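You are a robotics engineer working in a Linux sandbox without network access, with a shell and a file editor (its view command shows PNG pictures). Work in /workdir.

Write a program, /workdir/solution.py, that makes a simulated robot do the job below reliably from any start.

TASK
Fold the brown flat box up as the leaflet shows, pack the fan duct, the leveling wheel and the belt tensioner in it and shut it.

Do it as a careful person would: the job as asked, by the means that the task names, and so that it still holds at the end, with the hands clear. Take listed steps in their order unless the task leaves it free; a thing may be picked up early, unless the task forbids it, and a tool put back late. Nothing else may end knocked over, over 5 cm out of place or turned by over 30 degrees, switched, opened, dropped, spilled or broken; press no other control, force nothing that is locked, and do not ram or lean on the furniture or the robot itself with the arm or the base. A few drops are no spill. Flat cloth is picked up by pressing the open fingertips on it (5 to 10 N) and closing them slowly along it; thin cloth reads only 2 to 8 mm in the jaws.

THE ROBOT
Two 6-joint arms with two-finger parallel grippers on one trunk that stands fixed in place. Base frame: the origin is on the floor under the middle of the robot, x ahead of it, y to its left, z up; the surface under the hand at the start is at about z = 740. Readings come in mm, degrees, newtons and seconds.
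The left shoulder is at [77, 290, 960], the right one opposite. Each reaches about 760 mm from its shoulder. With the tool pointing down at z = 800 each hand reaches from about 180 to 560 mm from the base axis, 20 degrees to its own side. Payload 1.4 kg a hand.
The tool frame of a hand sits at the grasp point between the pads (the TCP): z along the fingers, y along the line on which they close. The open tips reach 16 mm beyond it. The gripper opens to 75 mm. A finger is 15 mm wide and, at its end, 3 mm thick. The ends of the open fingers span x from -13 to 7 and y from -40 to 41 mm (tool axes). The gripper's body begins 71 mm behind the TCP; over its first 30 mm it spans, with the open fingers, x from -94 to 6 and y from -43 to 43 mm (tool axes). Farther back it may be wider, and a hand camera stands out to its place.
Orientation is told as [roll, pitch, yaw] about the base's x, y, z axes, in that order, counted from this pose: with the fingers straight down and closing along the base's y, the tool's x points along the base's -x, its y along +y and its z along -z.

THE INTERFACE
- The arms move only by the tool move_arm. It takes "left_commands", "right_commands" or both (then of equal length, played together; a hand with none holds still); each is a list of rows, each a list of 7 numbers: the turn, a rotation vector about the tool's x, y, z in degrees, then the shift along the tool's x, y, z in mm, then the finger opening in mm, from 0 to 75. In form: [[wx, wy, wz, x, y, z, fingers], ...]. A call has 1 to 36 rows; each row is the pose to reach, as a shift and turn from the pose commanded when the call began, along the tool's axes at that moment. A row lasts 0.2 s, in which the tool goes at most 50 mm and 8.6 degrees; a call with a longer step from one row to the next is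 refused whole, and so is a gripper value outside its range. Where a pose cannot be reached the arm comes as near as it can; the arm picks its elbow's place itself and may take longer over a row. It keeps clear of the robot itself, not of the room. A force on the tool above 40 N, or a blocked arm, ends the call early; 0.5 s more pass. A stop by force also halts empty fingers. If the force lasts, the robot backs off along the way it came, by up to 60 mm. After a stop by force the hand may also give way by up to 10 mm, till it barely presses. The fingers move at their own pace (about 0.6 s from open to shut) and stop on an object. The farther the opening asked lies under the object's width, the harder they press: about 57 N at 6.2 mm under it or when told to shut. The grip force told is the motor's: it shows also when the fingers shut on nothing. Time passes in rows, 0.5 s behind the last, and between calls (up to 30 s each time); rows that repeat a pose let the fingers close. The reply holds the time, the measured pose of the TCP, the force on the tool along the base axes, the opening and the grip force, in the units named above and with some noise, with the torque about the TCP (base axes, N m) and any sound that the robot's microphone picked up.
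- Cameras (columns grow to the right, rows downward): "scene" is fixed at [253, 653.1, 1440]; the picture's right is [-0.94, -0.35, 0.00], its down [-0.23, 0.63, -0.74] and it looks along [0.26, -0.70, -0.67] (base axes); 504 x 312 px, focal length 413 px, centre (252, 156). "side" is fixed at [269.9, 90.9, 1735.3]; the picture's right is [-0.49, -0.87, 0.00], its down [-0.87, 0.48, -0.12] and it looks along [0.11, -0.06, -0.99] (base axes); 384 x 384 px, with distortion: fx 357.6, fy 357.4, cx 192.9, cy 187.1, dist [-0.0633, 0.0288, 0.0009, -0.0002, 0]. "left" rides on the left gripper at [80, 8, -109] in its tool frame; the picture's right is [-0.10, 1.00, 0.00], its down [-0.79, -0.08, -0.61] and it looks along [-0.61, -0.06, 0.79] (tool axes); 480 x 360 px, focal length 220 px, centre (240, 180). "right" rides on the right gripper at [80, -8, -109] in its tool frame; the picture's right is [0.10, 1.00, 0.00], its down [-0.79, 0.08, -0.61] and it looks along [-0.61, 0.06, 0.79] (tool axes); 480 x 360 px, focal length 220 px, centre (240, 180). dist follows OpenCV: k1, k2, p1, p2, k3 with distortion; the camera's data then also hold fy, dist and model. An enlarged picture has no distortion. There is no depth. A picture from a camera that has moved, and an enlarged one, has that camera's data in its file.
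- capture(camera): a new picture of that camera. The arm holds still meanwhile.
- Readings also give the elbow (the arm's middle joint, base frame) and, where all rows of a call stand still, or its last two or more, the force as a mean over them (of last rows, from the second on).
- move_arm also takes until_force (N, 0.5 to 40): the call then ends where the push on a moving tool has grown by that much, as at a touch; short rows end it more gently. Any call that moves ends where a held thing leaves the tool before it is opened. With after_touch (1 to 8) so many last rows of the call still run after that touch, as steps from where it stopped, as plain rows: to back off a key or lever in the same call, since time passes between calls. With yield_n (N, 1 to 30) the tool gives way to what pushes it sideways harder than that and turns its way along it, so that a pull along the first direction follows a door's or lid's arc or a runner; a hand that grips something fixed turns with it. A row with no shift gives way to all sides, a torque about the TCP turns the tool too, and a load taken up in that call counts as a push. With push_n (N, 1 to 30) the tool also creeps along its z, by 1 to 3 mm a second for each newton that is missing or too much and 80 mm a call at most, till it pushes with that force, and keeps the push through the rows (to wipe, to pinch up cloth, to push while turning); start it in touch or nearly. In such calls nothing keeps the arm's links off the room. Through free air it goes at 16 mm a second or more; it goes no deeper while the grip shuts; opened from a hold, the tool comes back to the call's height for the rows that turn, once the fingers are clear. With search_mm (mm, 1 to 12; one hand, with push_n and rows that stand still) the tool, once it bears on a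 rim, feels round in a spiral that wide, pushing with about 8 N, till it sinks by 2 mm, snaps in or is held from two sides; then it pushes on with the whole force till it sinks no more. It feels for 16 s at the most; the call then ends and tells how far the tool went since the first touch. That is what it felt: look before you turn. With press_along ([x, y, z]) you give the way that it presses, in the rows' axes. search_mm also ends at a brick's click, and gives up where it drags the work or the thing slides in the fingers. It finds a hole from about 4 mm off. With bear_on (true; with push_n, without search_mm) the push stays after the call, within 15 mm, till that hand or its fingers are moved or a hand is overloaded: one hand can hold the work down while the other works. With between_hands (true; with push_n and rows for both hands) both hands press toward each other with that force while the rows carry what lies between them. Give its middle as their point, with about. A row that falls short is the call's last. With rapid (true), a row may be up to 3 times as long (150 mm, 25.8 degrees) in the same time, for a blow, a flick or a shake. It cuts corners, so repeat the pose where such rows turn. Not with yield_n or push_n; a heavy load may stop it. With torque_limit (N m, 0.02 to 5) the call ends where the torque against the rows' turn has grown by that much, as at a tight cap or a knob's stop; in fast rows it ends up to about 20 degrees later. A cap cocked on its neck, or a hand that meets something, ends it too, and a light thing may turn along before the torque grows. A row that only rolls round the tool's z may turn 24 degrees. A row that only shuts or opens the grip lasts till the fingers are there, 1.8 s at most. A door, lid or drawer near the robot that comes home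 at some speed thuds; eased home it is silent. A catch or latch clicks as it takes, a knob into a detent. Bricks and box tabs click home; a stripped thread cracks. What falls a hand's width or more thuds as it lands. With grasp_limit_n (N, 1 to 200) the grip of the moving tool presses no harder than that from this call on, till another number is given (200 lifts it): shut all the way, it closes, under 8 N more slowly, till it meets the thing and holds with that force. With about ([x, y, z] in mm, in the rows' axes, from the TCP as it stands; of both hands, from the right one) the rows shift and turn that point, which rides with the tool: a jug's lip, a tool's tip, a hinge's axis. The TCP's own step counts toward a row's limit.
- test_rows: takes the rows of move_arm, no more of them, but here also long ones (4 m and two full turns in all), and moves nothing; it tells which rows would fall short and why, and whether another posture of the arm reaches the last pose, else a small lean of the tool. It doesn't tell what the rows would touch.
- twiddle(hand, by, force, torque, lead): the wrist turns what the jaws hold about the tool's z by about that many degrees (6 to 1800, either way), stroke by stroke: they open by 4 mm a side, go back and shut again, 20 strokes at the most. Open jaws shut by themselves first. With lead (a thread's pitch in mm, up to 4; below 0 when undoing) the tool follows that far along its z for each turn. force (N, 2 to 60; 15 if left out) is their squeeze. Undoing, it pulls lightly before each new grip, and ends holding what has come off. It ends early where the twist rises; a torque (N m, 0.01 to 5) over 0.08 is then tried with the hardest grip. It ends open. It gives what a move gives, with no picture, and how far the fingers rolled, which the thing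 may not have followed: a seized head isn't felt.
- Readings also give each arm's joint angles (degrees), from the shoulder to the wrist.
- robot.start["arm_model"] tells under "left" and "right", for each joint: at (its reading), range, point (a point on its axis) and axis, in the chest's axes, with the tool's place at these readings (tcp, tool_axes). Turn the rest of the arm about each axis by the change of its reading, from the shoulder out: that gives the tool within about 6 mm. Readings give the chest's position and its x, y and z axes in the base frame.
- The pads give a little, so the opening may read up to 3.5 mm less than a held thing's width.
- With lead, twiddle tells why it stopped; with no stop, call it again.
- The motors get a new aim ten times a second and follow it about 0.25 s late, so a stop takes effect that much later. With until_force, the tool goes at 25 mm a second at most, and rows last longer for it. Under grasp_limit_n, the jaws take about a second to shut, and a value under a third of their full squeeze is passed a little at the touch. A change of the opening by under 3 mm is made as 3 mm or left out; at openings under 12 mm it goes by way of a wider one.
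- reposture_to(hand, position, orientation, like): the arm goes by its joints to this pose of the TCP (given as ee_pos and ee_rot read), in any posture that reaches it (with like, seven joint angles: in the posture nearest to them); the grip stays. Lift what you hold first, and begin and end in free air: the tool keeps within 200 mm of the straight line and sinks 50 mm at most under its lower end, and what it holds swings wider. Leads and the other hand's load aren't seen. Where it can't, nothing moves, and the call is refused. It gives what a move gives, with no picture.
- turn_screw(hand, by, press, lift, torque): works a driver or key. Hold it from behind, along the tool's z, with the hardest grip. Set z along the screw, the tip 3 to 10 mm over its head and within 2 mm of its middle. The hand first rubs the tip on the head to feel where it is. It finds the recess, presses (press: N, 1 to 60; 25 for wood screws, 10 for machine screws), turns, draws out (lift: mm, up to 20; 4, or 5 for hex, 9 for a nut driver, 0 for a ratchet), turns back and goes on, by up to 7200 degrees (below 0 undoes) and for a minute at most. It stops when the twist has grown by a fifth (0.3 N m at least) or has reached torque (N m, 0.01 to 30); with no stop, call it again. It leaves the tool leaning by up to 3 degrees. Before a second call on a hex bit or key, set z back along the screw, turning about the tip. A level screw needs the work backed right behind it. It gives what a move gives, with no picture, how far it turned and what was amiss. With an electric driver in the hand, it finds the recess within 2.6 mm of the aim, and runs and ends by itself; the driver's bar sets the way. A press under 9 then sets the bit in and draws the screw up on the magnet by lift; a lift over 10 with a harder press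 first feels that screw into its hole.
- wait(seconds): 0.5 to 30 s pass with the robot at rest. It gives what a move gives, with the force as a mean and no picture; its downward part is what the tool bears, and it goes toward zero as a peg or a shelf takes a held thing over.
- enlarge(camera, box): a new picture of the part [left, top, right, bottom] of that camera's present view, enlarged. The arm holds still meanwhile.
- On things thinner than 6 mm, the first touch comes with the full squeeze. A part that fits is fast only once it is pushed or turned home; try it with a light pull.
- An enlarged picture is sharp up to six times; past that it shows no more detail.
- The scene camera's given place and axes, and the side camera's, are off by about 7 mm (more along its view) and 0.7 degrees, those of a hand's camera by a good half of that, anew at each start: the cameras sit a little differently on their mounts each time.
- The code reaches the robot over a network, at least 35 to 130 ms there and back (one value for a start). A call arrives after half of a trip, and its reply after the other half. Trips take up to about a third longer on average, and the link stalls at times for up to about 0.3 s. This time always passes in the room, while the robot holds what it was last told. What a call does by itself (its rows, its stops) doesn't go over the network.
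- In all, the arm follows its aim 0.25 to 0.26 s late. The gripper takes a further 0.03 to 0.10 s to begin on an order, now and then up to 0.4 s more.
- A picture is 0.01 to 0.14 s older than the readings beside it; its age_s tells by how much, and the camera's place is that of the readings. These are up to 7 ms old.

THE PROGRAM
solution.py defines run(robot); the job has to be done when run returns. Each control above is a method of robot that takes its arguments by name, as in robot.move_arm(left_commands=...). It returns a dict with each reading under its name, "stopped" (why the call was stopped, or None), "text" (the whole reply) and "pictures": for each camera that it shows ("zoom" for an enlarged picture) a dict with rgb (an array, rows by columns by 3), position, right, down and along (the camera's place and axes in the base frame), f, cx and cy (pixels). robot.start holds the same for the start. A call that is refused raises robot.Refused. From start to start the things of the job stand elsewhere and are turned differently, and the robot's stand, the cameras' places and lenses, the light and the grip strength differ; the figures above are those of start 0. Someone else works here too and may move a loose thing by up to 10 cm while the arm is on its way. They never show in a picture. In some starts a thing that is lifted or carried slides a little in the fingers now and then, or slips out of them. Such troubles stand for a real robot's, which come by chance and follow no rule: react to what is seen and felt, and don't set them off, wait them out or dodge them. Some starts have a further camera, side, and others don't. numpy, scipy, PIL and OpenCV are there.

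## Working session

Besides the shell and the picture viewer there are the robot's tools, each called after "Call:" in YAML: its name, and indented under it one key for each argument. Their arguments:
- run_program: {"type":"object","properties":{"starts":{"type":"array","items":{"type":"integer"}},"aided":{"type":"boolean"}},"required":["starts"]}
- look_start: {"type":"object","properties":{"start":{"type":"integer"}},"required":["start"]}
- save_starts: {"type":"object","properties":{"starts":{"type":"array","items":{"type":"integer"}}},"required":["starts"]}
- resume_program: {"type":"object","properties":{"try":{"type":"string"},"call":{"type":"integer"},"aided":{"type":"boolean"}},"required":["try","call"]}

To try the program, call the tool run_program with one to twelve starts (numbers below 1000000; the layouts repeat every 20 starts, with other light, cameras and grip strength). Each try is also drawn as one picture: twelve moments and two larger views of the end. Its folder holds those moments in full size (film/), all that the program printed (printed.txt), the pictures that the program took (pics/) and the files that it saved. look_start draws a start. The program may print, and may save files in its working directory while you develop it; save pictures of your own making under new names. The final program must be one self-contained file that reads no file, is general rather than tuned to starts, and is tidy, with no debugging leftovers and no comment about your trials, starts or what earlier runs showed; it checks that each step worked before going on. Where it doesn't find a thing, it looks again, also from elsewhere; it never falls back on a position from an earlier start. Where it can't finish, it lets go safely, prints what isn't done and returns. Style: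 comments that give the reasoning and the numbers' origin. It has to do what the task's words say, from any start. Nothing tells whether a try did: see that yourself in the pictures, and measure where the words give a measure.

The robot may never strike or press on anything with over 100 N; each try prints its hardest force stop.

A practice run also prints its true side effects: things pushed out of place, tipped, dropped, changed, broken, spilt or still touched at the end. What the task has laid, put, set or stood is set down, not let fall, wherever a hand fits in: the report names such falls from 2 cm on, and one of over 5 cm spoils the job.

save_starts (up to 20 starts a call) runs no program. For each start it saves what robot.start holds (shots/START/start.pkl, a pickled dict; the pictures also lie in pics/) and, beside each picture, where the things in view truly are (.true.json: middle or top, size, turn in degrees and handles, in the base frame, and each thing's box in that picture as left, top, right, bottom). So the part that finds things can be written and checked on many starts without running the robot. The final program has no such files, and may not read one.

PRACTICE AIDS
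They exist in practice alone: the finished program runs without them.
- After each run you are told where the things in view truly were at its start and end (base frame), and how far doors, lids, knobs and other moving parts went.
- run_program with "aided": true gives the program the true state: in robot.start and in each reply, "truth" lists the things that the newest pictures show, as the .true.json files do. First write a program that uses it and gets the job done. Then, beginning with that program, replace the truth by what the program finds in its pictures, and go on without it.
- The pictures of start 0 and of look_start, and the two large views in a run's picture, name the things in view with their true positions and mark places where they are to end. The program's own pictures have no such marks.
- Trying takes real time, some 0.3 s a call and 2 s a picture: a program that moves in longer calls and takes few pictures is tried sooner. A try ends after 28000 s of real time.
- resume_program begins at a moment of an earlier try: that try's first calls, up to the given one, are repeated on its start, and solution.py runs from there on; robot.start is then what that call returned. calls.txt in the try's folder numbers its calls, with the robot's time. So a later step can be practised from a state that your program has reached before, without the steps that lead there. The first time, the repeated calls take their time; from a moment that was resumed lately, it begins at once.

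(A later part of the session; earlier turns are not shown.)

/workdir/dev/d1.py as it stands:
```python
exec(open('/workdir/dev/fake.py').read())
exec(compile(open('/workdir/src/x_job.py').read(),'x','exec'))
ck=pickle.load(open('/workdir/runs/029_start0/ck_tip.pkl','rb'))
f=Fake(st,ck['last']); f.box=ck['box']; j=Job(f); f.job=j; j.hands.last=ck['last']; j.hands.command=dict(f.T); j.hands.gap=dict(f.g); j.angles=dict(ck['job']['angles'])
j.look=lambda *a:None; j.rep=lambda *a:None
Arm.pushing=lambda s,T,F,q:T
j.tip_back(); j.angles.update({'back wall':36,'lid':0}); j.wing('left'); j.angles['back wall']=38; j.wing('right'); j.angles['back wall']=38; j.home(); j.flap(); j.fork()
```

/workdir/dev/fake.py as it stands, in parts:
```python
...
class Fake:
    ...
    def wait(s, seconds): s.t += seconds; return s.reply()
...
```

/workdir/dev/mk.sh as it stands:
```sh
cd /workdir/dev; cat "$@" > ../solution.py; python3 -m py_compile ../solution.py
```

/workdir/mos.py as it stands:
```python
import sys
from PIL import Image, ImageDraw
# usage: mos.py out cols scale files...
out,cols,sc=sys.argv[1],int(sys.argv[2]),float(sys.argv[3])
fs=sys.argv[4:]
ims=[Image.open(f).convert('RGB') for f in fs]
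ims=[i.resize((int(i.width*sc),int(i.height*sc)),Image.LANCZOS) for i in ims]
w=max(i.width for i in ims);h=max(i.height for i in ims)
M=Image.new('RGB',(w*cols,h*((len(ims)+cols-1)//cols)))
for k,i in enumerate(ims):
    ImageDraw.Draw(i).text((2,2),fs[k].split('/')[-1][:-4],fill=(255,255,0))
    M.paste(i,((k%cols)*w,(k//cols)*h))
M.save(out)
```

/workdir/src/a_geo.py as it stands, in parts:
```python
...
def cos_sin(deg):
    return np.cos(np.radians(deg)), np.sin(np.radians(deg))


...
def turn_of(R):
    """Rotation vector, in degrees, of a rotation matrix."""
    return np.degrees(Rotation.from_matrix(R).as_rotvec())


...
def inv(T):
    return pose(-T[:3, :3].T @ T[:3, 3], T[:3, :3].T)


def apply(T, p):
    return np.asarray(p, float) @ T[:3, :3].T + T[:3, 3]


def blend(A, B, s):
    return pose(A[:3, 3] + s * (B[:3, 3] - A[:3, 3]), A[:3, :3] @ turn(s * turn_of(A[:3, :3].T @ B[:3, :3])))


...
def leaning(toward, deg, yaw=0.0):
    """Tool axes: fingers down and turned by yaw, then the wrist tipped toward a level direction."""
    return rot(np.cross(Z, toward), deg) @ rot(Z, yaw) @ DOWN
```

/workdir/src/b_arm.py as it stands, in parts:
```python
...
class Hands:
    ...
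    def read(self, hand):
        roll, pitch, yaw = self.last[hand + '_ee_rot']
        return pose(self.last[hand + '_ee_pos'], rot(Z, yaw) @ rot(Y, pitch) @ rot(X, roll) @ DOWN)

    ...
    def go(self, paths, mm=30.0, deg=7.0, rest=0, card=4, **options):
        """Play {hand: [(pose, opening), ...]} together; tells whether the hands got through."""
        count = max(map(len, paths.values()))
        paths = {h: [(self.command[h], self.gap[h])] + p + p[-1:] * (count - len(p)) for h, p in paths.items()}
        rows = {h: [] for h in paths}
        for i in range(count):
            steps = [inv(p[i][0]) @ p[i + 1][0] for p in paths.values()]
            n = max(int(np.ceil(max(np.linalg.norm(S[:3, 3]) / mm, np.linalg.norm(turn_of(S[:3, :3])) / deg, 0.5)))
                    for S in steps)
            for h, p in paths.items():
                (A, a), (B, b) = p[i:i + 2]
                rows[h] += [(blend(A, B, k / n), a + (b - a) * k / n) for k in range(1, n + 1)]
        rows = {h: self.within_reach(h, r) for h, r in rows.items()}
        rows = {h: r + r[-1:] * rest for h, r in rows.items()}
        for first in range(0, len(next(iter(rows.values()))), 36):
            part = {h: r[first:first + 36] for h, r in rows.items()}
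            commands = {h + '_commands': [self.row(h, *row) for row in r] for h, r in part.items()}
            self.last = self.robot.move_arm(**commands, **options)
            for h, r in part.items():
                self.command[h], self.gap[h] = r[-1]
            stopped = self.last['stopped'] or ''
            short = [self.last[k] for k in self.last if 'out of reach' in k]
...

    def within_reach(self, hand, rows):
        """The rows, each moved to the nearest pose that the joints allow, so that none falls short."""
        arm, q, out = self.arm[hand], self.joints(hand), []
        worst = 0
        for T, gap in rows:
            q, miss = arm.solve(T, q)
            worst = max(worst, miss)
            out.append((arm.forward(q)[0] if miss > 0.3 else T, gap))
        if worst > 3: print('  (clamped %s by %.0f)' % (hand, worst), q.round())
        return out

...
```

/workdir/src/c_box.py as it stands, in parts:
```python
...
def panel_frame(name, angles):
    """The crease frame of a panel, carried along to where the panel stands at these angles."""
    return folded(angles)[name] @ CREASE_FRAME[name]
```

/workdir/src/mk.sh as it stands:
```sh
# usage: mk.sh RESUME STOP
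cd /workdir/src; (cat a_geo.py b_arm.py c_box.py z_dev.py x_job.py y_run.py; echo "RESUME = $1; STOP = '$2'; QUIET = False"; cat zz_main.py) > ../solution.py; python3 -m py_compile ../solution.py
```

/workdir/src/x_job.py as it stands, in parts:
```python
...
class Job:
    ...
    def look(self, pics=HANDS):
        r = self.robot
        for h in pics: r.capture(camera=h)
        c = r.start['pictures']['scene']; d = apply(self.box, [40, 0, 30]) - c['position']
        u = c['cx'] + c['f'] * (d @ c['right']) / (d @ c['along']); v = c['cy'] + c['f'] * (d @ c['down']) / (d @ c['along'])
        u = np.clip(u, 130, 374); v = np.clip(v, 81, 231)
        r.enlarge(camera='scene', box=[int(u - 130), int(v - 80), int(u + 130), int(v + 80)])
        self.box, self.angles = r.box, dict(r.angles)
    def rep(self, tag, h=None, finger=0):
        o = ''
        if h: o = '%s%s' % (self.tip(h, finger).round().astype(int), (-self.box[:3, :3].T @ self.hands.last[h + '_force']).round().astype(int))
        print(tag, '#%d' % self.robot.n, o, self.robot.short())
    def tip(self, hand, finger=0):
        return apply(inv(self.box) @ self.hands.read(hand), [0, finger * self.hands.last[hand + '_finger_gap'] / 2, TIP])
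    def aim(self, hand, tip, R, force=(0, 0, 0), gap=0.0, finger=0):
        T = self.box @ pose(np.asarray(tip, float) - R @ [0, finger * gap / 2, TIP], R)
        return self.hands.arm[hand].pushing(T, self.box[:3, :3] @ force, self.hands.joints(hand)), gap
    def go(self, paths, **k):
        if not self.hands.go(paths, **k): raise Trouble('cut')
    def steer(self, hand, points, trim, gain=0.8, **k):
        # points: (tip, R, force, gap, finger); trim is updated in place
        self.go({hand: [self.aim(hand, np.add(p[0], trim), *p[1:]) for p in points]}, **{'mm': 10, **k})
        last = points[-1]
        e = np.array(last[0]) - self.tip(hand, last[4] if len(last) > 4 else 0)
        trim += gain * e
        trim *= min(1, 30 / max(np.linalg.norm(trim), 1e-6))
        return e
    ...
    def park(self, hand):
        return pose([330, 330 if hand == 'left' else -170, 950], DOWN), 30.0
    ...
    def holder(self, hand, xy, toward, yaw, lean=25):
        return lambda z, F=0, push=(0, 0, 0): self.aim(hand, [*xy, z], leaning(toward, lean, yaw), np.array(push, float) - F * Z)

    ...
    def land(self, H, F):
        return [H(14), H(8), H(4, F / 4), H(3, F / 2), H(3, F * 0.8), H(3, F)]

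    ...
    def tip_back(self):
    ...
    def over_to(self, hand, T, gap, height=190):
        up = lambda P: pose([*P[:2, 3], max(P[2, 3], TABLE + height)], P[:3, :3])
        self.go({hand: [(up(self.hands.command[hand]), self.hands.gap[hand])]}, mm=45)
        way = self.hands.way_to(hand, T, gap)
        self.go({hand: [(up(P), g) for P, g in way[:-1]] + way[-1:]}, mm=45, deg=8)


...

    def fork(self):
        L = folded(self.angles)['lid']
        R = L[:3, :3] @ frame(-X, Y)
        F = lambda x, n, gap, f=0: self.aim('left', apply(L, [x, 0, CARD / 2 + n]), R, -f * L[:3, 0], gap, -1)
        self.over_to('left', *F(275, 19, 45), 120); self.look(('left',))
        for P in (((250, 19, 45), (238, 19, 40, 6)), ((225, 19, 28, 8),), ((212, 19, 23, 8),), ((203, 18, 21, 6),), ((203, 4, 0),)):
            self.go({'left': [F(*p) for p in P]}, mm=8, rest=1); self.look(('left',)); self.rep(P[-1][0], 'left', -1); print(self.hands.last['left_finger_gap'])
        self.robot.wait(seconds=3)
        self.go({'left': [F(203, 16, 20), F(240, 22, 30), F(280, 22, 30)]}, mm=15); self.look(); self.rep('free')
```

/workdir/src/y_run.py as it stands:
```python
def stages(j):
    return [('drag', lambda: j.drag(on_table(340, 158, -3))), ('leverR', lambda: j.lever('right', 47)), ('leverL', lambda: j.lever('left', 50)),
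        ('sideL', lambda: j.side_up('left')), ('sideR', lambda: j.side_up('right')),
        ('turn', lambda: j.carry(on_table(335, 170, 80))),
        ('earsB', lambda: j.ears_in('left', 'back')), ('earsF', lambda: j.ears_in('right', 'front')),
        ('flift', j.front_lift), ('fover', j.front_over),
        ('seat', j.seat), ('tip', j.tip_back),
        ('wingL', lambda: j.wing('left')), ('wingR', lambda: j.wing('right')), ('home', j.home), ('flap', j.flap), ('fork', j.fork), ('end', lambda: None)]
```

```bash
cd /workdir/src; python3 - <<'EOF'
s=open('b_arm.py').read()
i=s.index("        count = max(map(len"); k=s.index("        rows = {h: r + r[-1:] * rest")
s=s[:i]+"""        rows = self.in_steps(paths, mm, deg)
        rows = self.in_steps({h: self.within_reach(h, r) for h, r in rows.items()}, 49, 8.4)
"""+s[k:]
s=s.replace("""    def within_reach(""","""    def in_steps(self, paths, mm, deg):
        \"\"\"The paths cut into rows of at most mm and deg, equally many for each hand.\"\"\"
        count = max(map(len, paths.values()))
        paths = {h: [(self.command[h], self.gap[h])] + p + p[-1:] * (count - len(p)) for h, p in paths.items()}
        rows = {h: [] for h in paths}
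        for i in range(count):
            steps = [inv(p[i][0]) @ p[i + 1][0] for p in paths.values()]
            n = max(int(np.ceil(max(np.linalg.norm(S[:3, 3]) / mm, np.linalg.norm(turn_of(S[:3, :3])) / deg, 0.5)))
                    for S in steps)
            for h, p in paths.items():
                (A, a), (B, b) = p[i:i + 2]
                rows[h] += [(blend(A, B, k / n), a + (b - a) * k / n) for k in range(1, n + 1)]
        return rows

    def within_reach(""")
open('b_arm.py','w').write(s)
EOF
sh mk.sh "('034_start0','flap')" end
```

```text
(no output)
```

Call:
resume_program:
  try: "034_start0"
  call: 199
  aided: true

```text
start 0: the program ran to its end; ended at 351 s after 41 calls; force stops 0; side effects: spares box is still touched; picture: runs/035_start0/film.png
truly, at the start (base frame, mm): brown flat box middle [347.0, 92.0, 741.0], turned -83.0 degrees; fan duct middle [334.0, -163.0, 753.0], turned -74.0 degrees; brown flat box inside top [349.0, 92.0, 743.0], turned -83.0 degrees; leveling wheel middle [412.0, -148.0, 753.0], turned -80.0 degrees; belt tensioner middle [491.0, -134.0, 753.0], turned -88.0 degrees; spares tray middle [412.0, -148.0, 744.0], turned -80.0 degrees; brown flat box left side middle [335.0, 195.0, 741.0], turned to 0.0 degrees (shut 90.0, open 0.0); brown flat box front wall middle [260.0, 82.0, 741.0], turned to -0.0 degrees (shut 90.0, open 0.0); brown flat box left front ear middle [245.0, 184.0, 741.0], turned to -0.0 degrees (shut 90.0, open 0.0); brown flat box wall top middle [235.0, 79.0, 741.0], turned to -0.0 degrees (shut 90.0, open 0.0); brown flat box inner wall middle [211.0, 76.0, 741.0], turned to 0.0 degrees (shut 90.0, open 0.0); brown flat box left back ear middle [422.0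, 205.0, 741.0], turned to 0.0 degrees (shut 90.0, open 0.0); brown flat box back wall middle [435.0, 103.0, 741.0], turned to -0.0 degrees (shut 90.0, open 0.0); brown flat box right side middle [360.0, -10.0, 741.0], turned to 0.0 degrees (shut 90.0, open 0.0); brown flat box right front ear middle [270.0, -21.0, 741.0], turned to -0.0 degrees (shut 90.0, open 0.0); brown flat box right back ear middle [447.0, 1.0, 741.0], turned to 0.0 degrees (shut 90.0, open 0.0)
truly, at the end (base frame, mm): brown flat box middle [381.0, 149.0, 741.0], turned 19.0 degrees; fan duct middle [334.0, -163.0, 753.0], turned -74.0 degrees; brown flat box inside top [380.0, 151.0, 743.0], turned 19.0 degrees; leveling wheel middle [412.0, -148.0, 753.0], turned -80.0 degrees; belt tensioner middle [491.0, -134.0, 753.0], turned -88.0 degrees; brown flat box inner wall middle [400.0, 93.0, 764.0], turned to 94.1 degrees (shut 90.0, open 0.0); brown flat box front wall middle [403.0, 86.0, 763.0], turned to 89.3 degrees (shut 90.0, open 0.0); brown flat box wall top middle [402.0, 89.0, 785.0], turned to 85.0 degrees (shut 90.0, open 0.0); brown flat box lid flap middle [315.0, 338.0, 853.0], turned to 66.2 degrees (shut 90.0, open 0.0); brown flat box left front ear middle [350.0, 71.0, 764.0], turned to 89.5 degrees (shut 90.0, open 0.0); brown flat box left side middle [303.0, 122.0, 763.0], turned to 88.8 degrees (shut 90.0, open 0.0); brown flat box right front ear middle [453.0, 107.0, 763.0], turned to 89.6 degrees (shut 90.0, open 0.0); brown flat box right side middle [457.0, 176.0, 763.0], turned to 90.9 degrees (shut 90.0, open 0.0); brown flat box left back ear middle [304.0, 193.0, 763.0], turned to 83.2 degrees (shut 90.0, open 0.0); brown flat box back wall middle [353.0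, 229.0, 754.0], turned to 34.5 degrees (shut 90.0, open 0.0); brown flat box right back ear middle [413.0, 229.0, 762.0], turned to 86.6 degrees (shut 90.0, open 0.0)
truly, parts that move: brown flat box left side turns from 90 (shut) to 0 (open) degrees: 0 at the start, 0 to 88.8 on the way, 88.8 at the end; brown flat box front wall turns from 90 (shut) to 0 (open) degrees: -0 at the start, -0 to 89.3 on the way, 89.3 at the end; brown flat box left front ear turns from 90 (shut) to 0 (open) degrees: -0 at the start, -0 to 89.5 on the way, 89.5 at the end; brown flat box wall top turns from 90 (shut) to 0 (open) degrees: -0 at the start, -0 to 85 on the way, 85 at the end; brown flat box inner wall turns from 90 (shut) to 0 (open) degrees: 0 at the start, 0 to 94.1 on the way, 94.1 at the end; brown flat box left back ear turns from 90 (shut) to 0 (open) degrees: 0 at the start, 0 to 85.5 on the way, 83.2 at the end; brown flat box back wall turns from 90 (shut) to 0 (open) degrees: -0 at the start, -0 to 48.5 on the way, 34.5 at the end; brown flat box right side turns from 90 (shut) to 0 (open) degrees: 0 at the start, 0 to 91 on the way, 90.9 at the end
== flap call 199 t 304.9
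  (clamped left by 32) [-49.  35. 104.  79.  42. -46.]
grip #204  box 379 146 111 t3 BW 38 LF -8 LW 91 RW 89
peak #211 [216  -1  59][-1 -1 -2] box 380 149 109 t0 LF 119 LW 91 RW 89
free #216  box 380 150 109 t0 BW 33 LF 65
== fork call 216 t 332.7
238 #223 [195   2 107][-2  0  2] box 380 150 109 t0 BW 42 LF 66
39.0
225 #226 [184   3 113][-5 -1 -5] box 380 149 109 t0 BW 46 LF 66
28.2
212 #229 [169   4 123][-8  0 -9] box 381 149 109 t0 BW 48 LID 8 LF 66
23.1
203 #232 [163   3  92][0 0 0] box 381 149 109 t0 LF 66 LW 91 RW 89
20.1
203 #235 [178   0  79][ 2 -1  0] box 381 149 109 t0 LF 66 LW 91 RW 89
0.0
free #240  box 381 149 109 t0 BW 34 LF 66
== end call 240 t 351.1
```

```bash
cd /workdir/runs/035_start0; ls pics | grep png | tr '\n' ' '; python3 ../../mos.py ../../v/a.png 3 0.9 $(ls pics/*left.png | tail -8)
```

```text
241_zoom.png 244_left.png 245_zoom.png 252_left.png 253_right.png 254_zoom.png 258_left.png 259_zoom.png 263_left.png 264_zoom.png 266_left.png 267_zoom.png 269_left.png 270_zoom.png 272_left.png 273_zoom.png 275_left.png 276_zoom.png 278_left.png 279_zoom.png 282_left.png 283_right.png 284_zoom.png 
```

View /workdir/v/a.png

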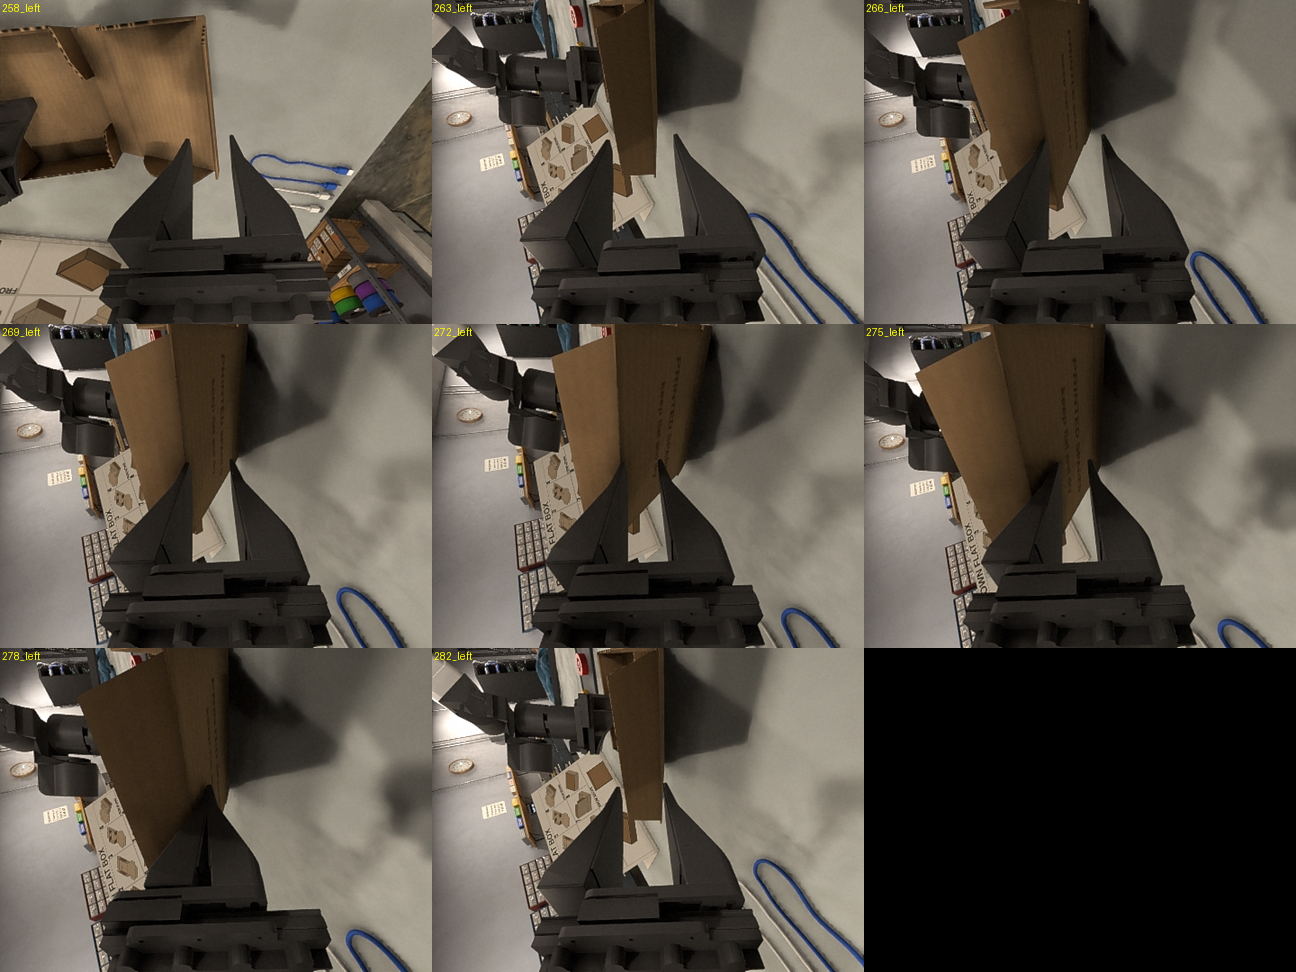

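```bash
cd /workdir/src; python3 - <<'EOF'
s=open('x_job.py').read()
i=s.index("    def fork(self)")
s=s[:i]+'''    def fork(self):
        H = self.holder('right', [-15, 10], [-1, 0.3, 0], -90, 28)
        self.go({'right': [H(8), H(70)]}); self.over_to('right', *self.park('right'), 120)
        D0 = self.angles['back wall'] + self.angles['lid']
        def F(D, lean, gap, f=0, up=0):
            c, n = cos_sin(D)
            return self.aim('left', [66.5 + 121 * c, 0, 3 + 121 * n + up], leaning(-X, lean, -90), [0, 0, -f], gap, -1)
        self.over_to('left', *F(D0, 15, 75, up=70), 120); self.look(('left',))
        self.go({'left': [F(D0, 15, 75, up=8)] + [F(D, 18, 75) for D in np.linspace(D0, 5, 5)] + [F(2, 20, 75), F(0, 20, 75, 6), F(0, 20, 75, 13), F(0, 20, 75, 20)]}, mm=15); self.look(('left',)); self.rep('down', 'left', -1)
        for P in (((25, 62), (30, 52)), ((28, 42), (24, 32)), ((18, 25), (13, 22))):
            self.go({'left': [F(0, *p, 20) for p in P]}, mm=4, deg=3, rest=1); self.look(('left',)); self.rep(P[-1], 'left', -1); print(self.hands.last['left_finger_gap'], self.hands.last['left_grip_force'])
        self.robot.wait(seconds=3)
        self.go({'left': [F(0, 24, 32, 20), F(0, 28, 52, 15), F(0, 20, 70, 8)] + [F(D, 15, 70) for D in np.linspace(2, D0 + 5, 8)] + [F(D0, 15, 70, up=70)]}, mm=15); self.look(); self.rep('free')

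    def shut(self):
        H = self.holder('right', [-30, 40], [-1, 0.3, 0], -90, 30)
        self.over_to('right', *H(70), 110); self.go({'right': self.land(H, 14)})
        b0, l0 = self.angles['back wall'], self.angles['lid']
        R = leaning(X, 0, -90)
        def corner(b, l, back=0, f=2.5, up=0):
            p = apply(panel_frame('lid', {'back wall': b, 'lid': l}), [123, 0, 0])
            return self.aim('left', p + [7 + back, 0, -22 + up], R, [-f, 0, 0])
        def face(b, l, f, r=100, shear=0):
            P = panel_frame('lid', {'back wall': b, 'lid': l})
            return self.aim('left', apply(P, [r, 0, -2]), R, f * P[:3, 2] + shear * X)
        self.over_to('left', *corner(b0, l0, 18, 0, 60), 190)
        self.go({'left': [corner(b0, l0, 18, 0), corner(b0, l0, 0, 0)] + [corner(b0 + (70 - b0) * s, l0 + (20 - l0) * s) for s in np.linspace(0, 1, 6)[1:]]}, mm=20); self.look(('left',)); self.rep('90', 'left')
        for A in (((80, 27), (86, 35)), ((87, 45), (87, 52))):
            self.go({'left': [face(*a, 2.5) for a in A]}, mm=15); self.look(); self.rep(A[-1], 'left')
        self.go({'right': [H(8), self.aim('right', [-75, 55, 75], leaning([-1, .3, 0], 30, -90)), self.aim('right', [-130, 55, 90], leaning([-1, .3, 0], 30, -90))]}); self.look(); self.rep('holder off', 'left')
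        for A in (((85, 62), (85, 70)), ((85, 78),), ((85, 86),), ((87, 93),), ((87, 99),)):
            self.go({'left': [face(*a, 3) for a in A]}, mm=8, rest=1); self.look(); self.rep(A[-1], 'left')
        self.robot.wait(seconds=3)
        self.go({'left': [self.aim('left', [-35, 0, z], R) for z in (46, 55, 65, 80, 100, 130)]}, mm=10); self.look(); self.rep('free')
'''
open('x_job.py','w').write(s)
y=open('y_run.py').read()
y=y.replace("('fork', j.fork),","('fork', j.fork), ('shut', j.shut),")
open('y_run.py','w').write(y)
d=open('../dev/d1.py').read().split('j.tip_back()')[0].replace("029_start0/ck_tip","035_start0/ck_fork")+"j.fork(); j.angles['lid flap']=97; j.shut()\n"
open('../dev/d2.py','w').write(d)
EOF
cd ../dev; python3 d2.py | cut -c1-140;  cd ../src; sh mk.sh "('035_start0','fork')" end
```

```text
    1 fork:300                           rows  4 apart 175 margin 37 reach 465-472 
    2 fork:300 over_to:228               rows  1 apart 169 margin 33 reach 480-480 
    3 fork:300 over_to:230               rows 12 apart 188 margin 15 reach 394-474 
    4 fork:305 over_to:228               rows  1 apart 400 margin 23 reach 348-348 
    5 fork:305 over_to:230               rows  6 apart 377 margin 23 reach 346-348 
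    6 fork:306                           rows 14 apart 371 margin 26 reach 299-340 l:left_lid_wing l:lid l:lid_flap l:right_lid_wing
    7 fork:308                           rows  6 apart 324 margin 46 reach 303-321 l:left_lid_wing l:lid l:lid_flap l:right_lid_wing l:table
52.0 0.1
    8 fork:308                           rows  5 apart 325 margin 46 reach 313-320 l:left_lid_wing l:lid l:lid_flap l:right_lid_wing l:table
32.0 0.1
    9 fork:308                           rows  6 apart 345 margin 50 reach 298-310 l:left_lid_wing l:lid l:lid_flap l:right_lid_wing l:table
22.0 0.1
   10 fork:310                           rows 18 apart 331 margin 24 reach 294-346 l:left_lid_wing l:lid l:lid_flap l:right_lid_wing l:table
   11 shut:314 over_to:228               rows  1 apart 375 margin 15 reach 394-394 
   12 shut:314 over_to:230               rows 12 apart 162 margin 19 reach 397-433 
   13 shut:314                           rows  7 apart 169 margin 57 reach 426-429 r:front_wall r:inner_wall r:left_front_ear r:wall_top
   14 shut:323 over_to:228               rows  1 apart 198 margin 18 reach 361-361 
   15 shut:323 over_to:230               rows  6 apart 206 margin 18 reach 324-359 
   16 shut:324                           rows 14 apart 132 margin 27 reach 298-364 l:lid l:lid_flap
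   17 shut:326                           rows  5 apart  64 margin 26 reach 370-392 
   18 shut:326                           rows  3 apart  35 margin 27 reach 394-398 
   19 shut:327                           rows  6 apart  34 margin 52 reach 397-426 r:front_wall r:inner_wall r:left_front_ear r:wall_top
   20 shut:329                           rows  5 apart  80 margin 29 reach 398-399 
   21 shut:329                           rows  3 apart  75 margin 33 reach 398-399 
   22 shut:329                           rows  3 apart  71 margin 35 reach 397-398 
   23 shut:329                           rows  3 apart  69 margin 37 reach 396-396 
   24 shut:329                           rows  3 apart  70 margin 40 reach 393-394 
   25 shut:331                           rows 11 apart  65 margin 22 reach 395-423 
```

```bash
cd /workdir/src; python3 - <<'EOF'
s=open('x_job.py').read()
s=s.replace("H = self.holder('right', [-30, 40], [-1, 0.3, 0], -90, 30)","H = self.holder('right', [-17, 30], [-1, 0.2, 0], -90, 30)")
s=s.replace("((87, 45), (87, 52))","((87, 40), (87, 45))").replace("((80, 27), (86, 35))","((80, 25), (86, 32))")
s=s.replace("[H(8), self.aim('right', [-75, 55, 75], leaning([-1, .3, 0], 30, -90)), self.aim('right', [-130, 55, 90], leaning([-1, .3, 0], 30, -90))]","[H(6), self.aim('right', [-48, 36, 62], leaning([-1, .2, 0], 30, -90)), self.aim('right', [-130, 45, 90], leaning([-1, .2, 0], 30, -90))]")
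s=s.replace("((85, 62), (85, 70))","((85, 55), (85, 62)), ((85, 70),)")
open('x_job.py','w').write(s)
EOF
sh mk.sh "('035_start0','fork')" end
```

```text
(no output)
```

Call:
resume_program:
  try: "035_start0"
  call: 216
  aided: true

```text
start 0: the program ran to its end; ended at 380 s after 45 calls; force stops 0; side effects: spares box lid is still touched; spares box flap is still touched; picture: runs/036_start0/film.png
truly, at the start (base frame, mm): brown flat box middle [347.0, 92.0, 741.0], turned -83.0 degrees; fan duct middle [334.0, -163.0, 753.0], turned -74.0 degrees; brown flat box inside top [349.0, 92.0, 743.0], turned -83.0 degrees; leveling wheel middle [412.0, -148.0, 753.0], turned -80.0 degrees; belt tensioner middle [491.0, -134.0, 753.0], turned -88.0 degrees; spares tray middle [412.0, -148.0, 744.0], turned -80.0 degrees; brown flat box left side middle [335.0, 195.0, 741.0], turned to 0.0 degrees (shut 90.0, open 0.0); brown flat box front wall middle [260.0, 82.0, 741.0], turned to -0.0 degrees (shut 90.0, open 0.0); brown flat box left front ear middle [245.0, 184.0, 741.0], turned to -0.0 degrees (shut 90.0, open 0.0); brown flat box wall top middle [235.0, 79.0, 741.0], turned to -0.0 degrees (shut 90.0, open 0.0); brown flat box inner wall middle [211.0, 76.0, 741.0], turned to 0.0 degrees (shut 90.0, open 0.0); brown flat box left back ear middle [422.0, 205.0, 741.0], turned to 0.0 degrees (shut 90.0, open 0.0); brown flat box back wall middle [435.0, 103.0, 741.0], turned to -0.0 degrees (shut 90.0, open 0.0); brown flat box right side middle [360.0, -10.0, 741.0], turned to 0.0 degrees (shut 90.0, open 0.0); brown flat box right front ear middle [270.0, -21.0, 741.0], turned to -0.0 degrees (shut 90.0, open 0.0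); brown flat box right back ear middle [447.0, 1.0, 741.0], turned to 0.0 degrees (shut 90.0, open 0.0)
truly, at the end (base frame, mm): brown flat box middle [426.0, -7.0, 741.0], turned 13.0 degrees; fan duct middle [334.0, -163.0, 753.0], turned -74.0 degrees; brown flat box inside top [425.0, -5.0, 743.0], turned 13.0 degrees; leveling wheel middle [412.0, -149.0, 753.0], turned -80.0 degrees; belt tensioner middle [491.0, -134.0, 753.0], turned -88.0 degrees; brown flat box lid middle [410.0, 62.0, 843.0], turned to 30.5 degrees (shut 90.0, open 0.0); brown flat box lid flap middle [416.0, 34.0, 901.0], turned to 85.3 degrees (shut 90.0, open 0.0); brown flat box left lid wing middle [339.0, 28.0, 842.0], turned to 91.2 degrees (shut 90.0, open 0.0); brown flat box right lid wing middle [489.0, 63.0, 842.0], turned to 89.2 degrees (shut 90.0, open 0.0); brown flat box left side middle [346.0, -25.0, 763.0], turned to 88.8 degrees (shut 90.0, open 0.0); brown flat box left back ear middle [355.0, 43.0, 763.0], turned to 87.7 degrees (shut 90.0, open 0.0); brown flat box back wall middle [409.0, 65.0, 762.0], turned to 69.9 degrees (shut 90.0, open 0.0); brown flat box wall top middle [440.0, -69.0, 785.0], turned to 85.0 degrees (shut 90.0, open 0.0); brown flat box left front ear middle [387.0, -81.0, 764.0], turned to 89.5 degrees (shut 90.0, open 0.0); brown flat box inner wall middle [439.0, -65.0, 764.0], turned to 94.0 degrees (shut 90.0, open 0.0); brown flat box front wall middle [441.0, -72.0, 763.0], turned to 89.3 degrees (shut 90.0, open 0.0)
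truly, parts that move: brown flat box left side turns from 90 (shut) to 0 (open) degrees: 0 at the start, 0 to 88.8 on the way, 88.8 at the end; brown flat box front wall turns from 90 (shut) to 0 (open) degrees: -0 at the start, -0 to 89.3 on the way, 89.3 at the end; brown flat box left front ear turns from 90 (shut) to 0 (open) degrees: -0 at the start, -0 to 89.5 on the way, 89.5 at the end; brown flat box wall top turns from 90 (shut) to 0 (open) degrees: -0 at the start, -0 to 85 on the way, 85 at the end; brown flat box inner wall turns from 90 (shut) to 0 (open) degrees: 0 at the start, 0 to 94.1 on the way, 94 at the end; brown flat box left back ear turns from 90 (shut) to 0 (open) degrees: 0 at the start, 0 to 90.1 on the way, 87.7 at the end; brown flat box back wall turns from 90 (shut) to 0 (open) degrees: -0 at the start, -0 to 90.6 on the way, 69.9 at the end; brown flat box right side turns from 90 (shut) to 0 (open) degrees: 0 at the start, 0 to 91 on the way, 90.9 at the end
== fork call 216 t 332.7
down #226 [175   0   0][ -1   0 -18] box 377 159 109 t30 BW 30 LF 65 LW 91 RW 89
(30, 52) #229 [177   0   0][ -1   0 -20] box 377 159 109 t30 BW 30 LF 100 LW 91 RW 89
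51.3 0.1
(24, 32) #232 [181   0   0][  2   1 -18] box 377 159 109 t30 BW 30 LF 137 LW 91 RW 89
32.1 0.1
(13, 22) #235 [184  -1   0][  1   0 -18] box 377 159 109 t30 BW 30 LF 168 LW 91 RW 89
21.6 0.3
free #240  box 380 150 109 t0 BW 30 LF 96 LW 91 RW 89
== shut call 240 t 357.9
90 #248 [ 83   0 145][-3 -4  0] box 380 150 109 t0 BW 80 LID 8 LF 96 LW 91 RW 89
(86, 32) #252 [ 22   0 135][-3 -2 -1] box 380 150 109 t0 BW 91 LID 25 LF 96 LW 91 RW 89
(87, 45) #256 [  2   0 121][-5 -4  0] box 380 150 109 t0 BW 91 LID 38 LF 87 LW 91 RW 89
holder off #260 [123   2 121][-3 -3  0] box 414 32 104 t0 BW 58 LID 19 LF 86 LW 91 RW 89
  move cut short: row 14 (row 14: the arm would meet the other arm; short by 10.0 mm and 0.0 degrees)
TROUBLE cut box 426 -7 103 t0 BW 70 LID 30 LF 85 LW 91 RW 89
```

```bash
cd /workdir/src; python3 - <<'EOF'
s=open('x_job.py').read()
i=s.index("    def shut(self)")
s=s[:i]+'''    def shut(self):
        RH = leaning(-X, 60, -90)
        H = lambda x, z, F=0, back=0: self.aim('right', [x, 0, z], RH, [back, 0, -F], 15, -1)      # the lower fingertip
        self.over_to('right', *H(-95, 75), 110)
        trim = np.zeros(3)
        e = self.steer('right', [([-85, 0, 39], RH, (0, 0, 0), 15, -1)], trim); self.rep('front %s' % e.round(), 'right', -1)
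        e = self.steer('right', [([-63, 0, 39], RH, (1, 0, 0), 15, -1)], trim, 0.0); self.look(('right',)); self.rep('pushed %s' % e.round(), 'right', -1)
        x = self.tip('right', -1)[0]
        self.go({'right': [H(x + trim[0], 35), H(x + trim[0], 33, 3), H(x + trim[0], 33, 6), H(x + trim[0], 33, 10)]}, rest=1); self.look(('right',)); self.rep('pressed', 'right', -1)
        b0, l0 = self.angles['back wall'], self.angles['lid']
        R = leaning(X, 5, -90)
        def corner(b, l, back=0, f=2.5, up=0):
            p = apply(panel_frame('lid', {'back wall': b, 'lid': l}), [123, 0, 0])
            return self.aim('left', p + [7 + back, 0, -22 + up], R, [-f, 0, 0])
        def face(b, l, f, r=100, shear=0):
            P = panel_frame('lid', {'back wall': b, 'lid': l})
            return self.aim('left', apply(P, [r, 0, -2]), R, f * P[:3, 2] + shear * X)
        self.over_to('left', *corner(b0, l0, 18, 0, 60), 190)
        self.go({'left': [corner(b0, l0, 18, 0), corner(b0, l0, 0, 0)] + [corner(b0 + (75 - b0) * s, l0 + (12 - l0) * s) for s in np.linspace(0, 1, 6)[1:]], 'right': [H(x + trim[0], 33, 10, 2)]}, mm=20); self.look(()); self.rep('90', 'left'); self.rep('', 'right', -1)
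        self.go({'left': [face(*a, 2.5, 105) for a in ((85, 20), (90, 30), (90, 45), (90, 58))]}, mm=15); self.look(('right',)); self.rep(150, 'left'); self.rep('', 'right', -1)
        x0, _, z0 = self.tip('left')
        for z, f in ((78, 3), (68, 3), (58, 4), (47, 6), (46, 14)):
            self.go({'left': [self.aim('left', [x0, 0, z], R, [0, 0, -f])]}, mm=5, rest=1); self.look(('right',)); self.rep(z, 'left')
        self.robot.wait(seconds=3)
        self.go({'left': [self.aim('left', [x0, 0, z], R) for z in (46, 55, 65, 80, 100, 130)]}, mm=10); self.look(); self.rep('free')
'''
open('x_job.py','w').write(s)
d=open('../dev/d1.py').read().split('j.tip_back()')[0].replace("029_start0/ck_tip","036_start0/ck_shut")+"j.shut()\n"
open('../dev/d2.py','w').write(d)
EOF
cd ../dev; python3 d2.py | cut -c1-140;  cd ../src; sh mk.sh "('036_start0','shut')" end
```

```text
    1 shut:315 over_to:228               rows  1 apart 382 margin 16 reach 395-395 
    2 shut:315 over_to:230               rows 12 apart 251 margin 18 reach 401-461 
    3 shut:317                           rows  4 apart 253 margin 27 reach 460-460 
    4 shut:318                           rows  3 apart 244 margin 28 reach 459-459 r:front_wall
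    5 shut:320                           rows  5 apart 246 margin 28 reach 459-459 r:front_wall
    6 shut:329 over_to:228               rows  1 apart 265 margin 18 reach 357-357 
    7 shut:329 over_to:230               rows  7 apart 269 margin 19 reach 319-357 
    8 shut:330                           rows 14 apart 182 margin 28 reach 294-459 l:lid l:lid_flap r:front_wall
    9 shut:331                           rows 11 apart  73 margin 28 reach 359-391 
   10 shut:334                           rows  6 apart  53 margin 35 reach 383-389 
   11 shut:334                           rows  3 apart  47 margin 40 reach 380-381 
   12 shut:334                           rows  3 apart  41 margin 42 reach 377-378 
   13 shut:334                           rows  4 apart  38 margin 44 reach 375-376 
   14 shut:334                           rows  2 apart  37 margin 45 reach 374-374 
   15 shut:336                           rows 10 apart  37 margin 29 reach 374-401 
```

Call:
resume_program:
  try: "036_start0"
  call: 240
  aided: true

```text
start 0: the program ran to its end; ended at 393 s after 36 calls; force stops 0; side effects: spares box front is still touched; spares box roll is still touched; spares box lid is still touched; picture: runs/037_start0/film.png
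truly, at the start (base frame, mm): brown flat box middle [347.0, 92.0, 741.0], turned -83.0 degrees; fan duct middle [334.0, -163.0, 753.0], turned -74.0 degrees; brown flat box inside top [349.0, 92.0, 743.0], turned -83.0 degrees; leveling wheel middle [412.0, -148.0, 753.0], turned -80.0 degrees; belt tensioner middle [491.0, -134.0, 753.0], turned -88.0 degrees; spares tray middle [412.0, -148.0, 744.0], turned -80.0 degrees; brown flat box left side middle [335.0, 195.0, 741.0], turned to 0.0 degrees (shut 90.0, open 0.0); brown flat box front wall middle [260.0, 82.0, 741.0], turned to -0.0 degrees (shut 90.0, open 0.0); brown flat box left front ear middle [245.0, 184.0, 741.0], turned to -0.0 degrees (shut 90.0, open 0.0); brown flat box wall top middle [235.0, 79.0, 741.0], turned to -0.0 degrees (shut 90.0, open 0.0); brown flat box inner wall middle [211.0, 76.0, 741.0], turned to 0.0 degrees (shut 90.0, open 0.0); brown flat box left back ear middle [422.0, 205.0, 741.0], turned to 0.0 degrees (shut 90.0, open 0.0); brown flat box back wall middle [435.0, 103.0, 741.0], turned to -0.0 degrees (shut 90.0, open 0.0); brown flat box right side middle [360.0, -10.0, 741.0], turned to 0.0 degrees (shut 90.0, open 0.0); brown flat box right front ear middle [270.0, -21.0, 741.0], turned to -0.0 degrees (shut 90.0, open 0.0); brown flat box right back ear middle [447.0, 1.0, 741.0], turned to 0.0 degrees (shut 90.0, open 0.0)
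truly, at the end (base frame, mm): brown flat box middle [375.0, 164.0, 741.0], turned 19.0 degrees; fan duct middle [334.0, -163.0, 753.0], turned -74.0 degrees; brown flat box inside top [374.0, 166.0, 743.0], turned 19.0 degrees; leveling wheel middle [412.0, -148.0, 753.0], turned -80.0 degrees; belt tensioner middle [491.0, -134.0, 753.0], turned -88.0 degrees; brown flat box wall top middle [396.0, 104.0, 785.0], turned to 89.7 degrees (shut 90.0, open 0.0); brown flat box front wall middle [397.0, 101.0, 763.0], turned to 89.6 degrees (shut 90.0, open 0.0); brown flat box lid flap middle [384.0, 139.0, 852.0], turned to 89.6 degrees (shut 90.0, open 0.0); brown flat box inner wall middle [394.0, 108.0, 763.0], turned to 89.4 degrees (shut 90.0, open 0.0); brown flat box left front ear middle [344.0, 87.0, 763.0], turned to 89.8 degrees (shut 90.0, open 0.0); brown flat box lid middle [365.0, 193.0, 824.0], turned to 61.6 degrees (shut 90.0, open 0.0); brown flat box right lid wing middle [442.0, 206.0, 814.0], turned to 89.2 degrees (shut 90.0, open 0.0); brown flat box left lid wing middle [297.0, 156.0, 814.0], turned to 90.8 degrees (shut 90.0, open 0.0); brown flat box right side middle [452.0, 191.0, 763.0], turned to 90.8 degrees (shut 90.0, open 0.0); brown flat box left side middle [298.0, 137.0, 763.0], turned to 89.1 degrees (shut 90.0, open 0.0); brown flat box back wall middle [351.0, 232.0, 763.0], turned to 76.9 degrees (shut 90.0, open 0.0)
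truly, parts that move: brown flat box left side turns from 90 (shut) to 0 (open) degrees: 0 at the start, 0 to 89.1 on the way, 89.1 at the end; brown flat box front wall turns from 90 (shut) to 0 (open) degrees: -0 at the start, -0 to 90.5 on the way, 89.6 at the end; brown flat box left front ear turns from 90 (shut) to 0 (open) degrees: -0 at the start, -0 to 89.8 on the way, 89.8 at the end; brown flat box wall top turns from 90 (shut) to 0 (open) degrees: -0 at the start, -0 to 89.7 on the way, 89.7 at the end; brown flat box inner wall turns from 90 (shut) to 0 (open) degrees: 0 at the start, 0 to 94.1 on the way, 89.4 at the end; brown flat box left back ear turns from 90 (shut) to 0 (open) degrees: 0 at the start, 0 to 88.5 on the way, 88.5 at the end; brown flat box back wall turns from 90 (shut) to 0 (open) degrees: -0 at the start, -0 to 90.6 on the way, 76.9 at the end; brown flat box right side turns from 90 (shut) to 0 (open) degrees: 0 at the start, 0 to 90.9 on the way, 90.8 at the end
== shut call 240 t 357.9
front [ 0.  1. -2.] #243 [-85  -1  41][ 1 -8 -3] box 380 150 109 t0 LF 96 LW 91 RW 89
pushed [-3. -1. -1.] #246 [-74   1  40][ 1 -7 -2] box 375 163 109 t0 LF 96 LW 91 RW 89
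pressed #249 [-76  -1  35][  0   1 -10] box 375 164 109 t0 LF 96 LW 91 RW 89
90 #253 [ 87   0 145][0 1 0] box 375 164 109 t0 BW 79 LID 7 LF 96 LW 91 RW 89
 #253 [-74   2  35][  2  -2 -11] box 375 164 109 t0 BW 79 LID 7 LF 96 LW 91 RW 89
150 #256 [-23   2 102][-3 -3  0] box 375 164 109 t0 BW 91 LID 56 LF 96 LW 91 RW 89
 #256 [-74   2  35][  2  -1 -11] box 375 164 109 t0 BW 91 LID 56 LF 96 LW 91 RW 89
78 #259 [-23   1  76][-2 -2 -2] box 375 164 109 t0 BW 90 LID 70 LF 96 LW 91 RW 89
68 #262 [-24   1  71][ 1  1 -4] box 375 164 109 t0 BW 90 LID 74 LF 96 LW 91 RW 89
58 #265 [-24   1  69][  0   2 -11] box 375 164 109 t0 BW 90 LID 74 LF 96 LW 91 RW 89
47 #268 [-23   1  68][ -1   1 -18] box 375 164 109 t0 BW 89 LID 75 LF 94 LW 91 RW 89
46 #271 [-20   1  66][ -2   0 -24] box 375 164 109 t0 BW 85 LID 79 LF 89 LW 91 RW 89
free #276  box 375 164 109 t0 BW 77 LID 62 LF 90 LW 91 RW 89
== end call 276 t 392.5
```

```bash
cd /workdir/src; python3 - <<'EOF'
s=open('x_job.py').read()
i=s.index("    def shut(self)")
s=s[:i]+'''    def shut(self):
        RH = leaning(-X, 60, -90); yh, yp = 30, -25
        H = lambda x, z, F=0, back=0: self.aim('right', [x, yh, z], RH, [back, 0, -F], 15, -1)      # the lower fingertip
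        self.over_to('right', *H(-95, 75), 110)
        trim = np.zeros(3)
        e = self.steer('right', [([-85, yh, 39], RH, (0, 0, 0), 15, -1)], trim); self.rep('front %s' % e.round(), 'right', -1)
        e = self.steer('right', [([-70, yh, 39], RH, (0, 0, 0), 15, -1)], trim, 0.0); self.look(('right',)); self.rep('pushed %s' % e.round(), 'right', -1)
        x = self.tip('right', -1)[0]
        self.go({'right': [H(x + trim[0], 35), H(x + trim[0], 33, 3), H(x + trim[0], 33, 7), H(x + trim[0], 33, 12)]}, rest=1); self.rep('pressed', 'right', -1)
        b0, l0 = self.angles['back wall'], self.angles['lid']
        def corner(b, l, back=0, f=2.5, up=0):
            p = apply(panel_frame('lid', {'back wall': b, 'lid': l}), [123, yp, 0])
            return self.aim('left', p + [4 + back, 0, -22 + up], leaning(X, 0, -90), [-f, 0, 0], 60, 1)
        def face(b, l, f, r=100, lean=0, gap=60, pull=0):
            P = panel_frame('lid', {'back wall': b, 'lid': l})
            return self.aim('left', apply(P, [r, yp, -2]), leaning(-X, lean, -90), f * P[:3, 2] + pull * X, gap, 1)
        self.over_to('left', *corner(b0, l0, 14, 0, 70), 190)
        self.go({'left': [corner(b0, l0, 14, 0), corner(b0, l0, 0, 0)] + [corner(b0 + (75 - b0) * s, l0 + (12 - l0) * s) for s in np.linspace(0, 1, 6)[1:]]}, mm=20); self.look(()); self.rep('90', 'left', 1)
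        self.go({'left': [face(*a, 2.5, 100) for a in ((85, 20), (90, 30), (90, 45))] + [face(90, 58, 2.5, 98, 8, 50)]}, mm=15); self.look(('left',)); self.rep(148, 'left', 1)
        for P in (((88, 64, 2.5, 97, 14, 30, 0), (84, 70, 2.5, 97, 15, 30, 2)), ((83, 78, 3, 97, 15, 30, 3),), ((83, 87, 3, 97, 15, 30, 3),), ((85, 87, 3, 97, -15, 30, 0),), ((88, 92, 5, 97, -15, 30, 0),), ((90, 90, 15, 97, -15, 30, 0),), ((90, 90, 15, 97, -15, 30, -8),)):
            self.go({'left': [face(*p) for p in P]}, mm=5, deg=5, rest=1); self.look(('left', 'right')); self.rep(P[-1], 'left', 1)
        self.robot.wait(seconds=3)
        self.go({'left': [face(90, 90, 8, 97, -15, 30, 0)] + [self.aim('left', [-30, yp, z], leaning(X, 15, -90), gap=30, finger=1) for z in (46, 55, 65, 80, 100, 130)]}, mm=10); self.look(); self.rep('free')
        self.go({'right': [H(x, 36), H(x - 5, 45), H(x - 40, 60), H(x - 40, 110)]}); self.robot.wait(seconds=10); self.look(); self.rep('clear')
'''
open('x_job.py','w').write(s)
EOF
cd ../dev; python3 d2.py | cut -c1-140;  cd ../src; sh mk.sh "('036_start0','shut')" end
```

```text
    1 shut:315 over_to:228               rows  1 apart 382 margin 16 reach 395-395 
    2 shut:315 over_to:230               rows 12 apart 252 margin 19 reach 399-430 
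    3 shut:317                           rows  4 apart 254 margin 27 reach 429-430 
    4 shut:318                           rows  2 apart 251 margin 28 reach 429-429 
    5 shut:320                           rows  5 apart 253 margin 28 reach 429-429 
    6 shut:328 over_to:228               rows  1 apart 271 margin 18 reach 357-357 
    7 shut:328 over_to:230               rows  6 apart 248 margin 18 reach 349-370 
    8 shut:329                           rows 15 apart 140 margin 24 reach 321-397 l:lid_flap
    9 shut:330                           rows  9 apart  45 margin 17 reach 403-454 
   10 shut:332                           rows  5 apart  42 margin 11 reach 458-464 
   11 shut:332                           rows  4 apart  34 margin 12 reach 464-465 
   12 shut:332                           rows  5 apart  25 margin 13 reach 465-465 
   13 shut:332                           rows  7 apart  32 margin 21 reach 381-450 
   14 shut:332                           rows  4 apart  33 margin 49 reach 380-381 
   15 shut:332                           rows  2 apart  32 margin 50 reach 381-381 
   16 shut:332                           rows  2 apart  32 margin 50 reach 381-381 
   17 shut:334                           rows 11 apart  32 margin 34 reach 381-406 
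   18 shut:335                           rows  6 apart  63 margin 27 reach 428-435 
```

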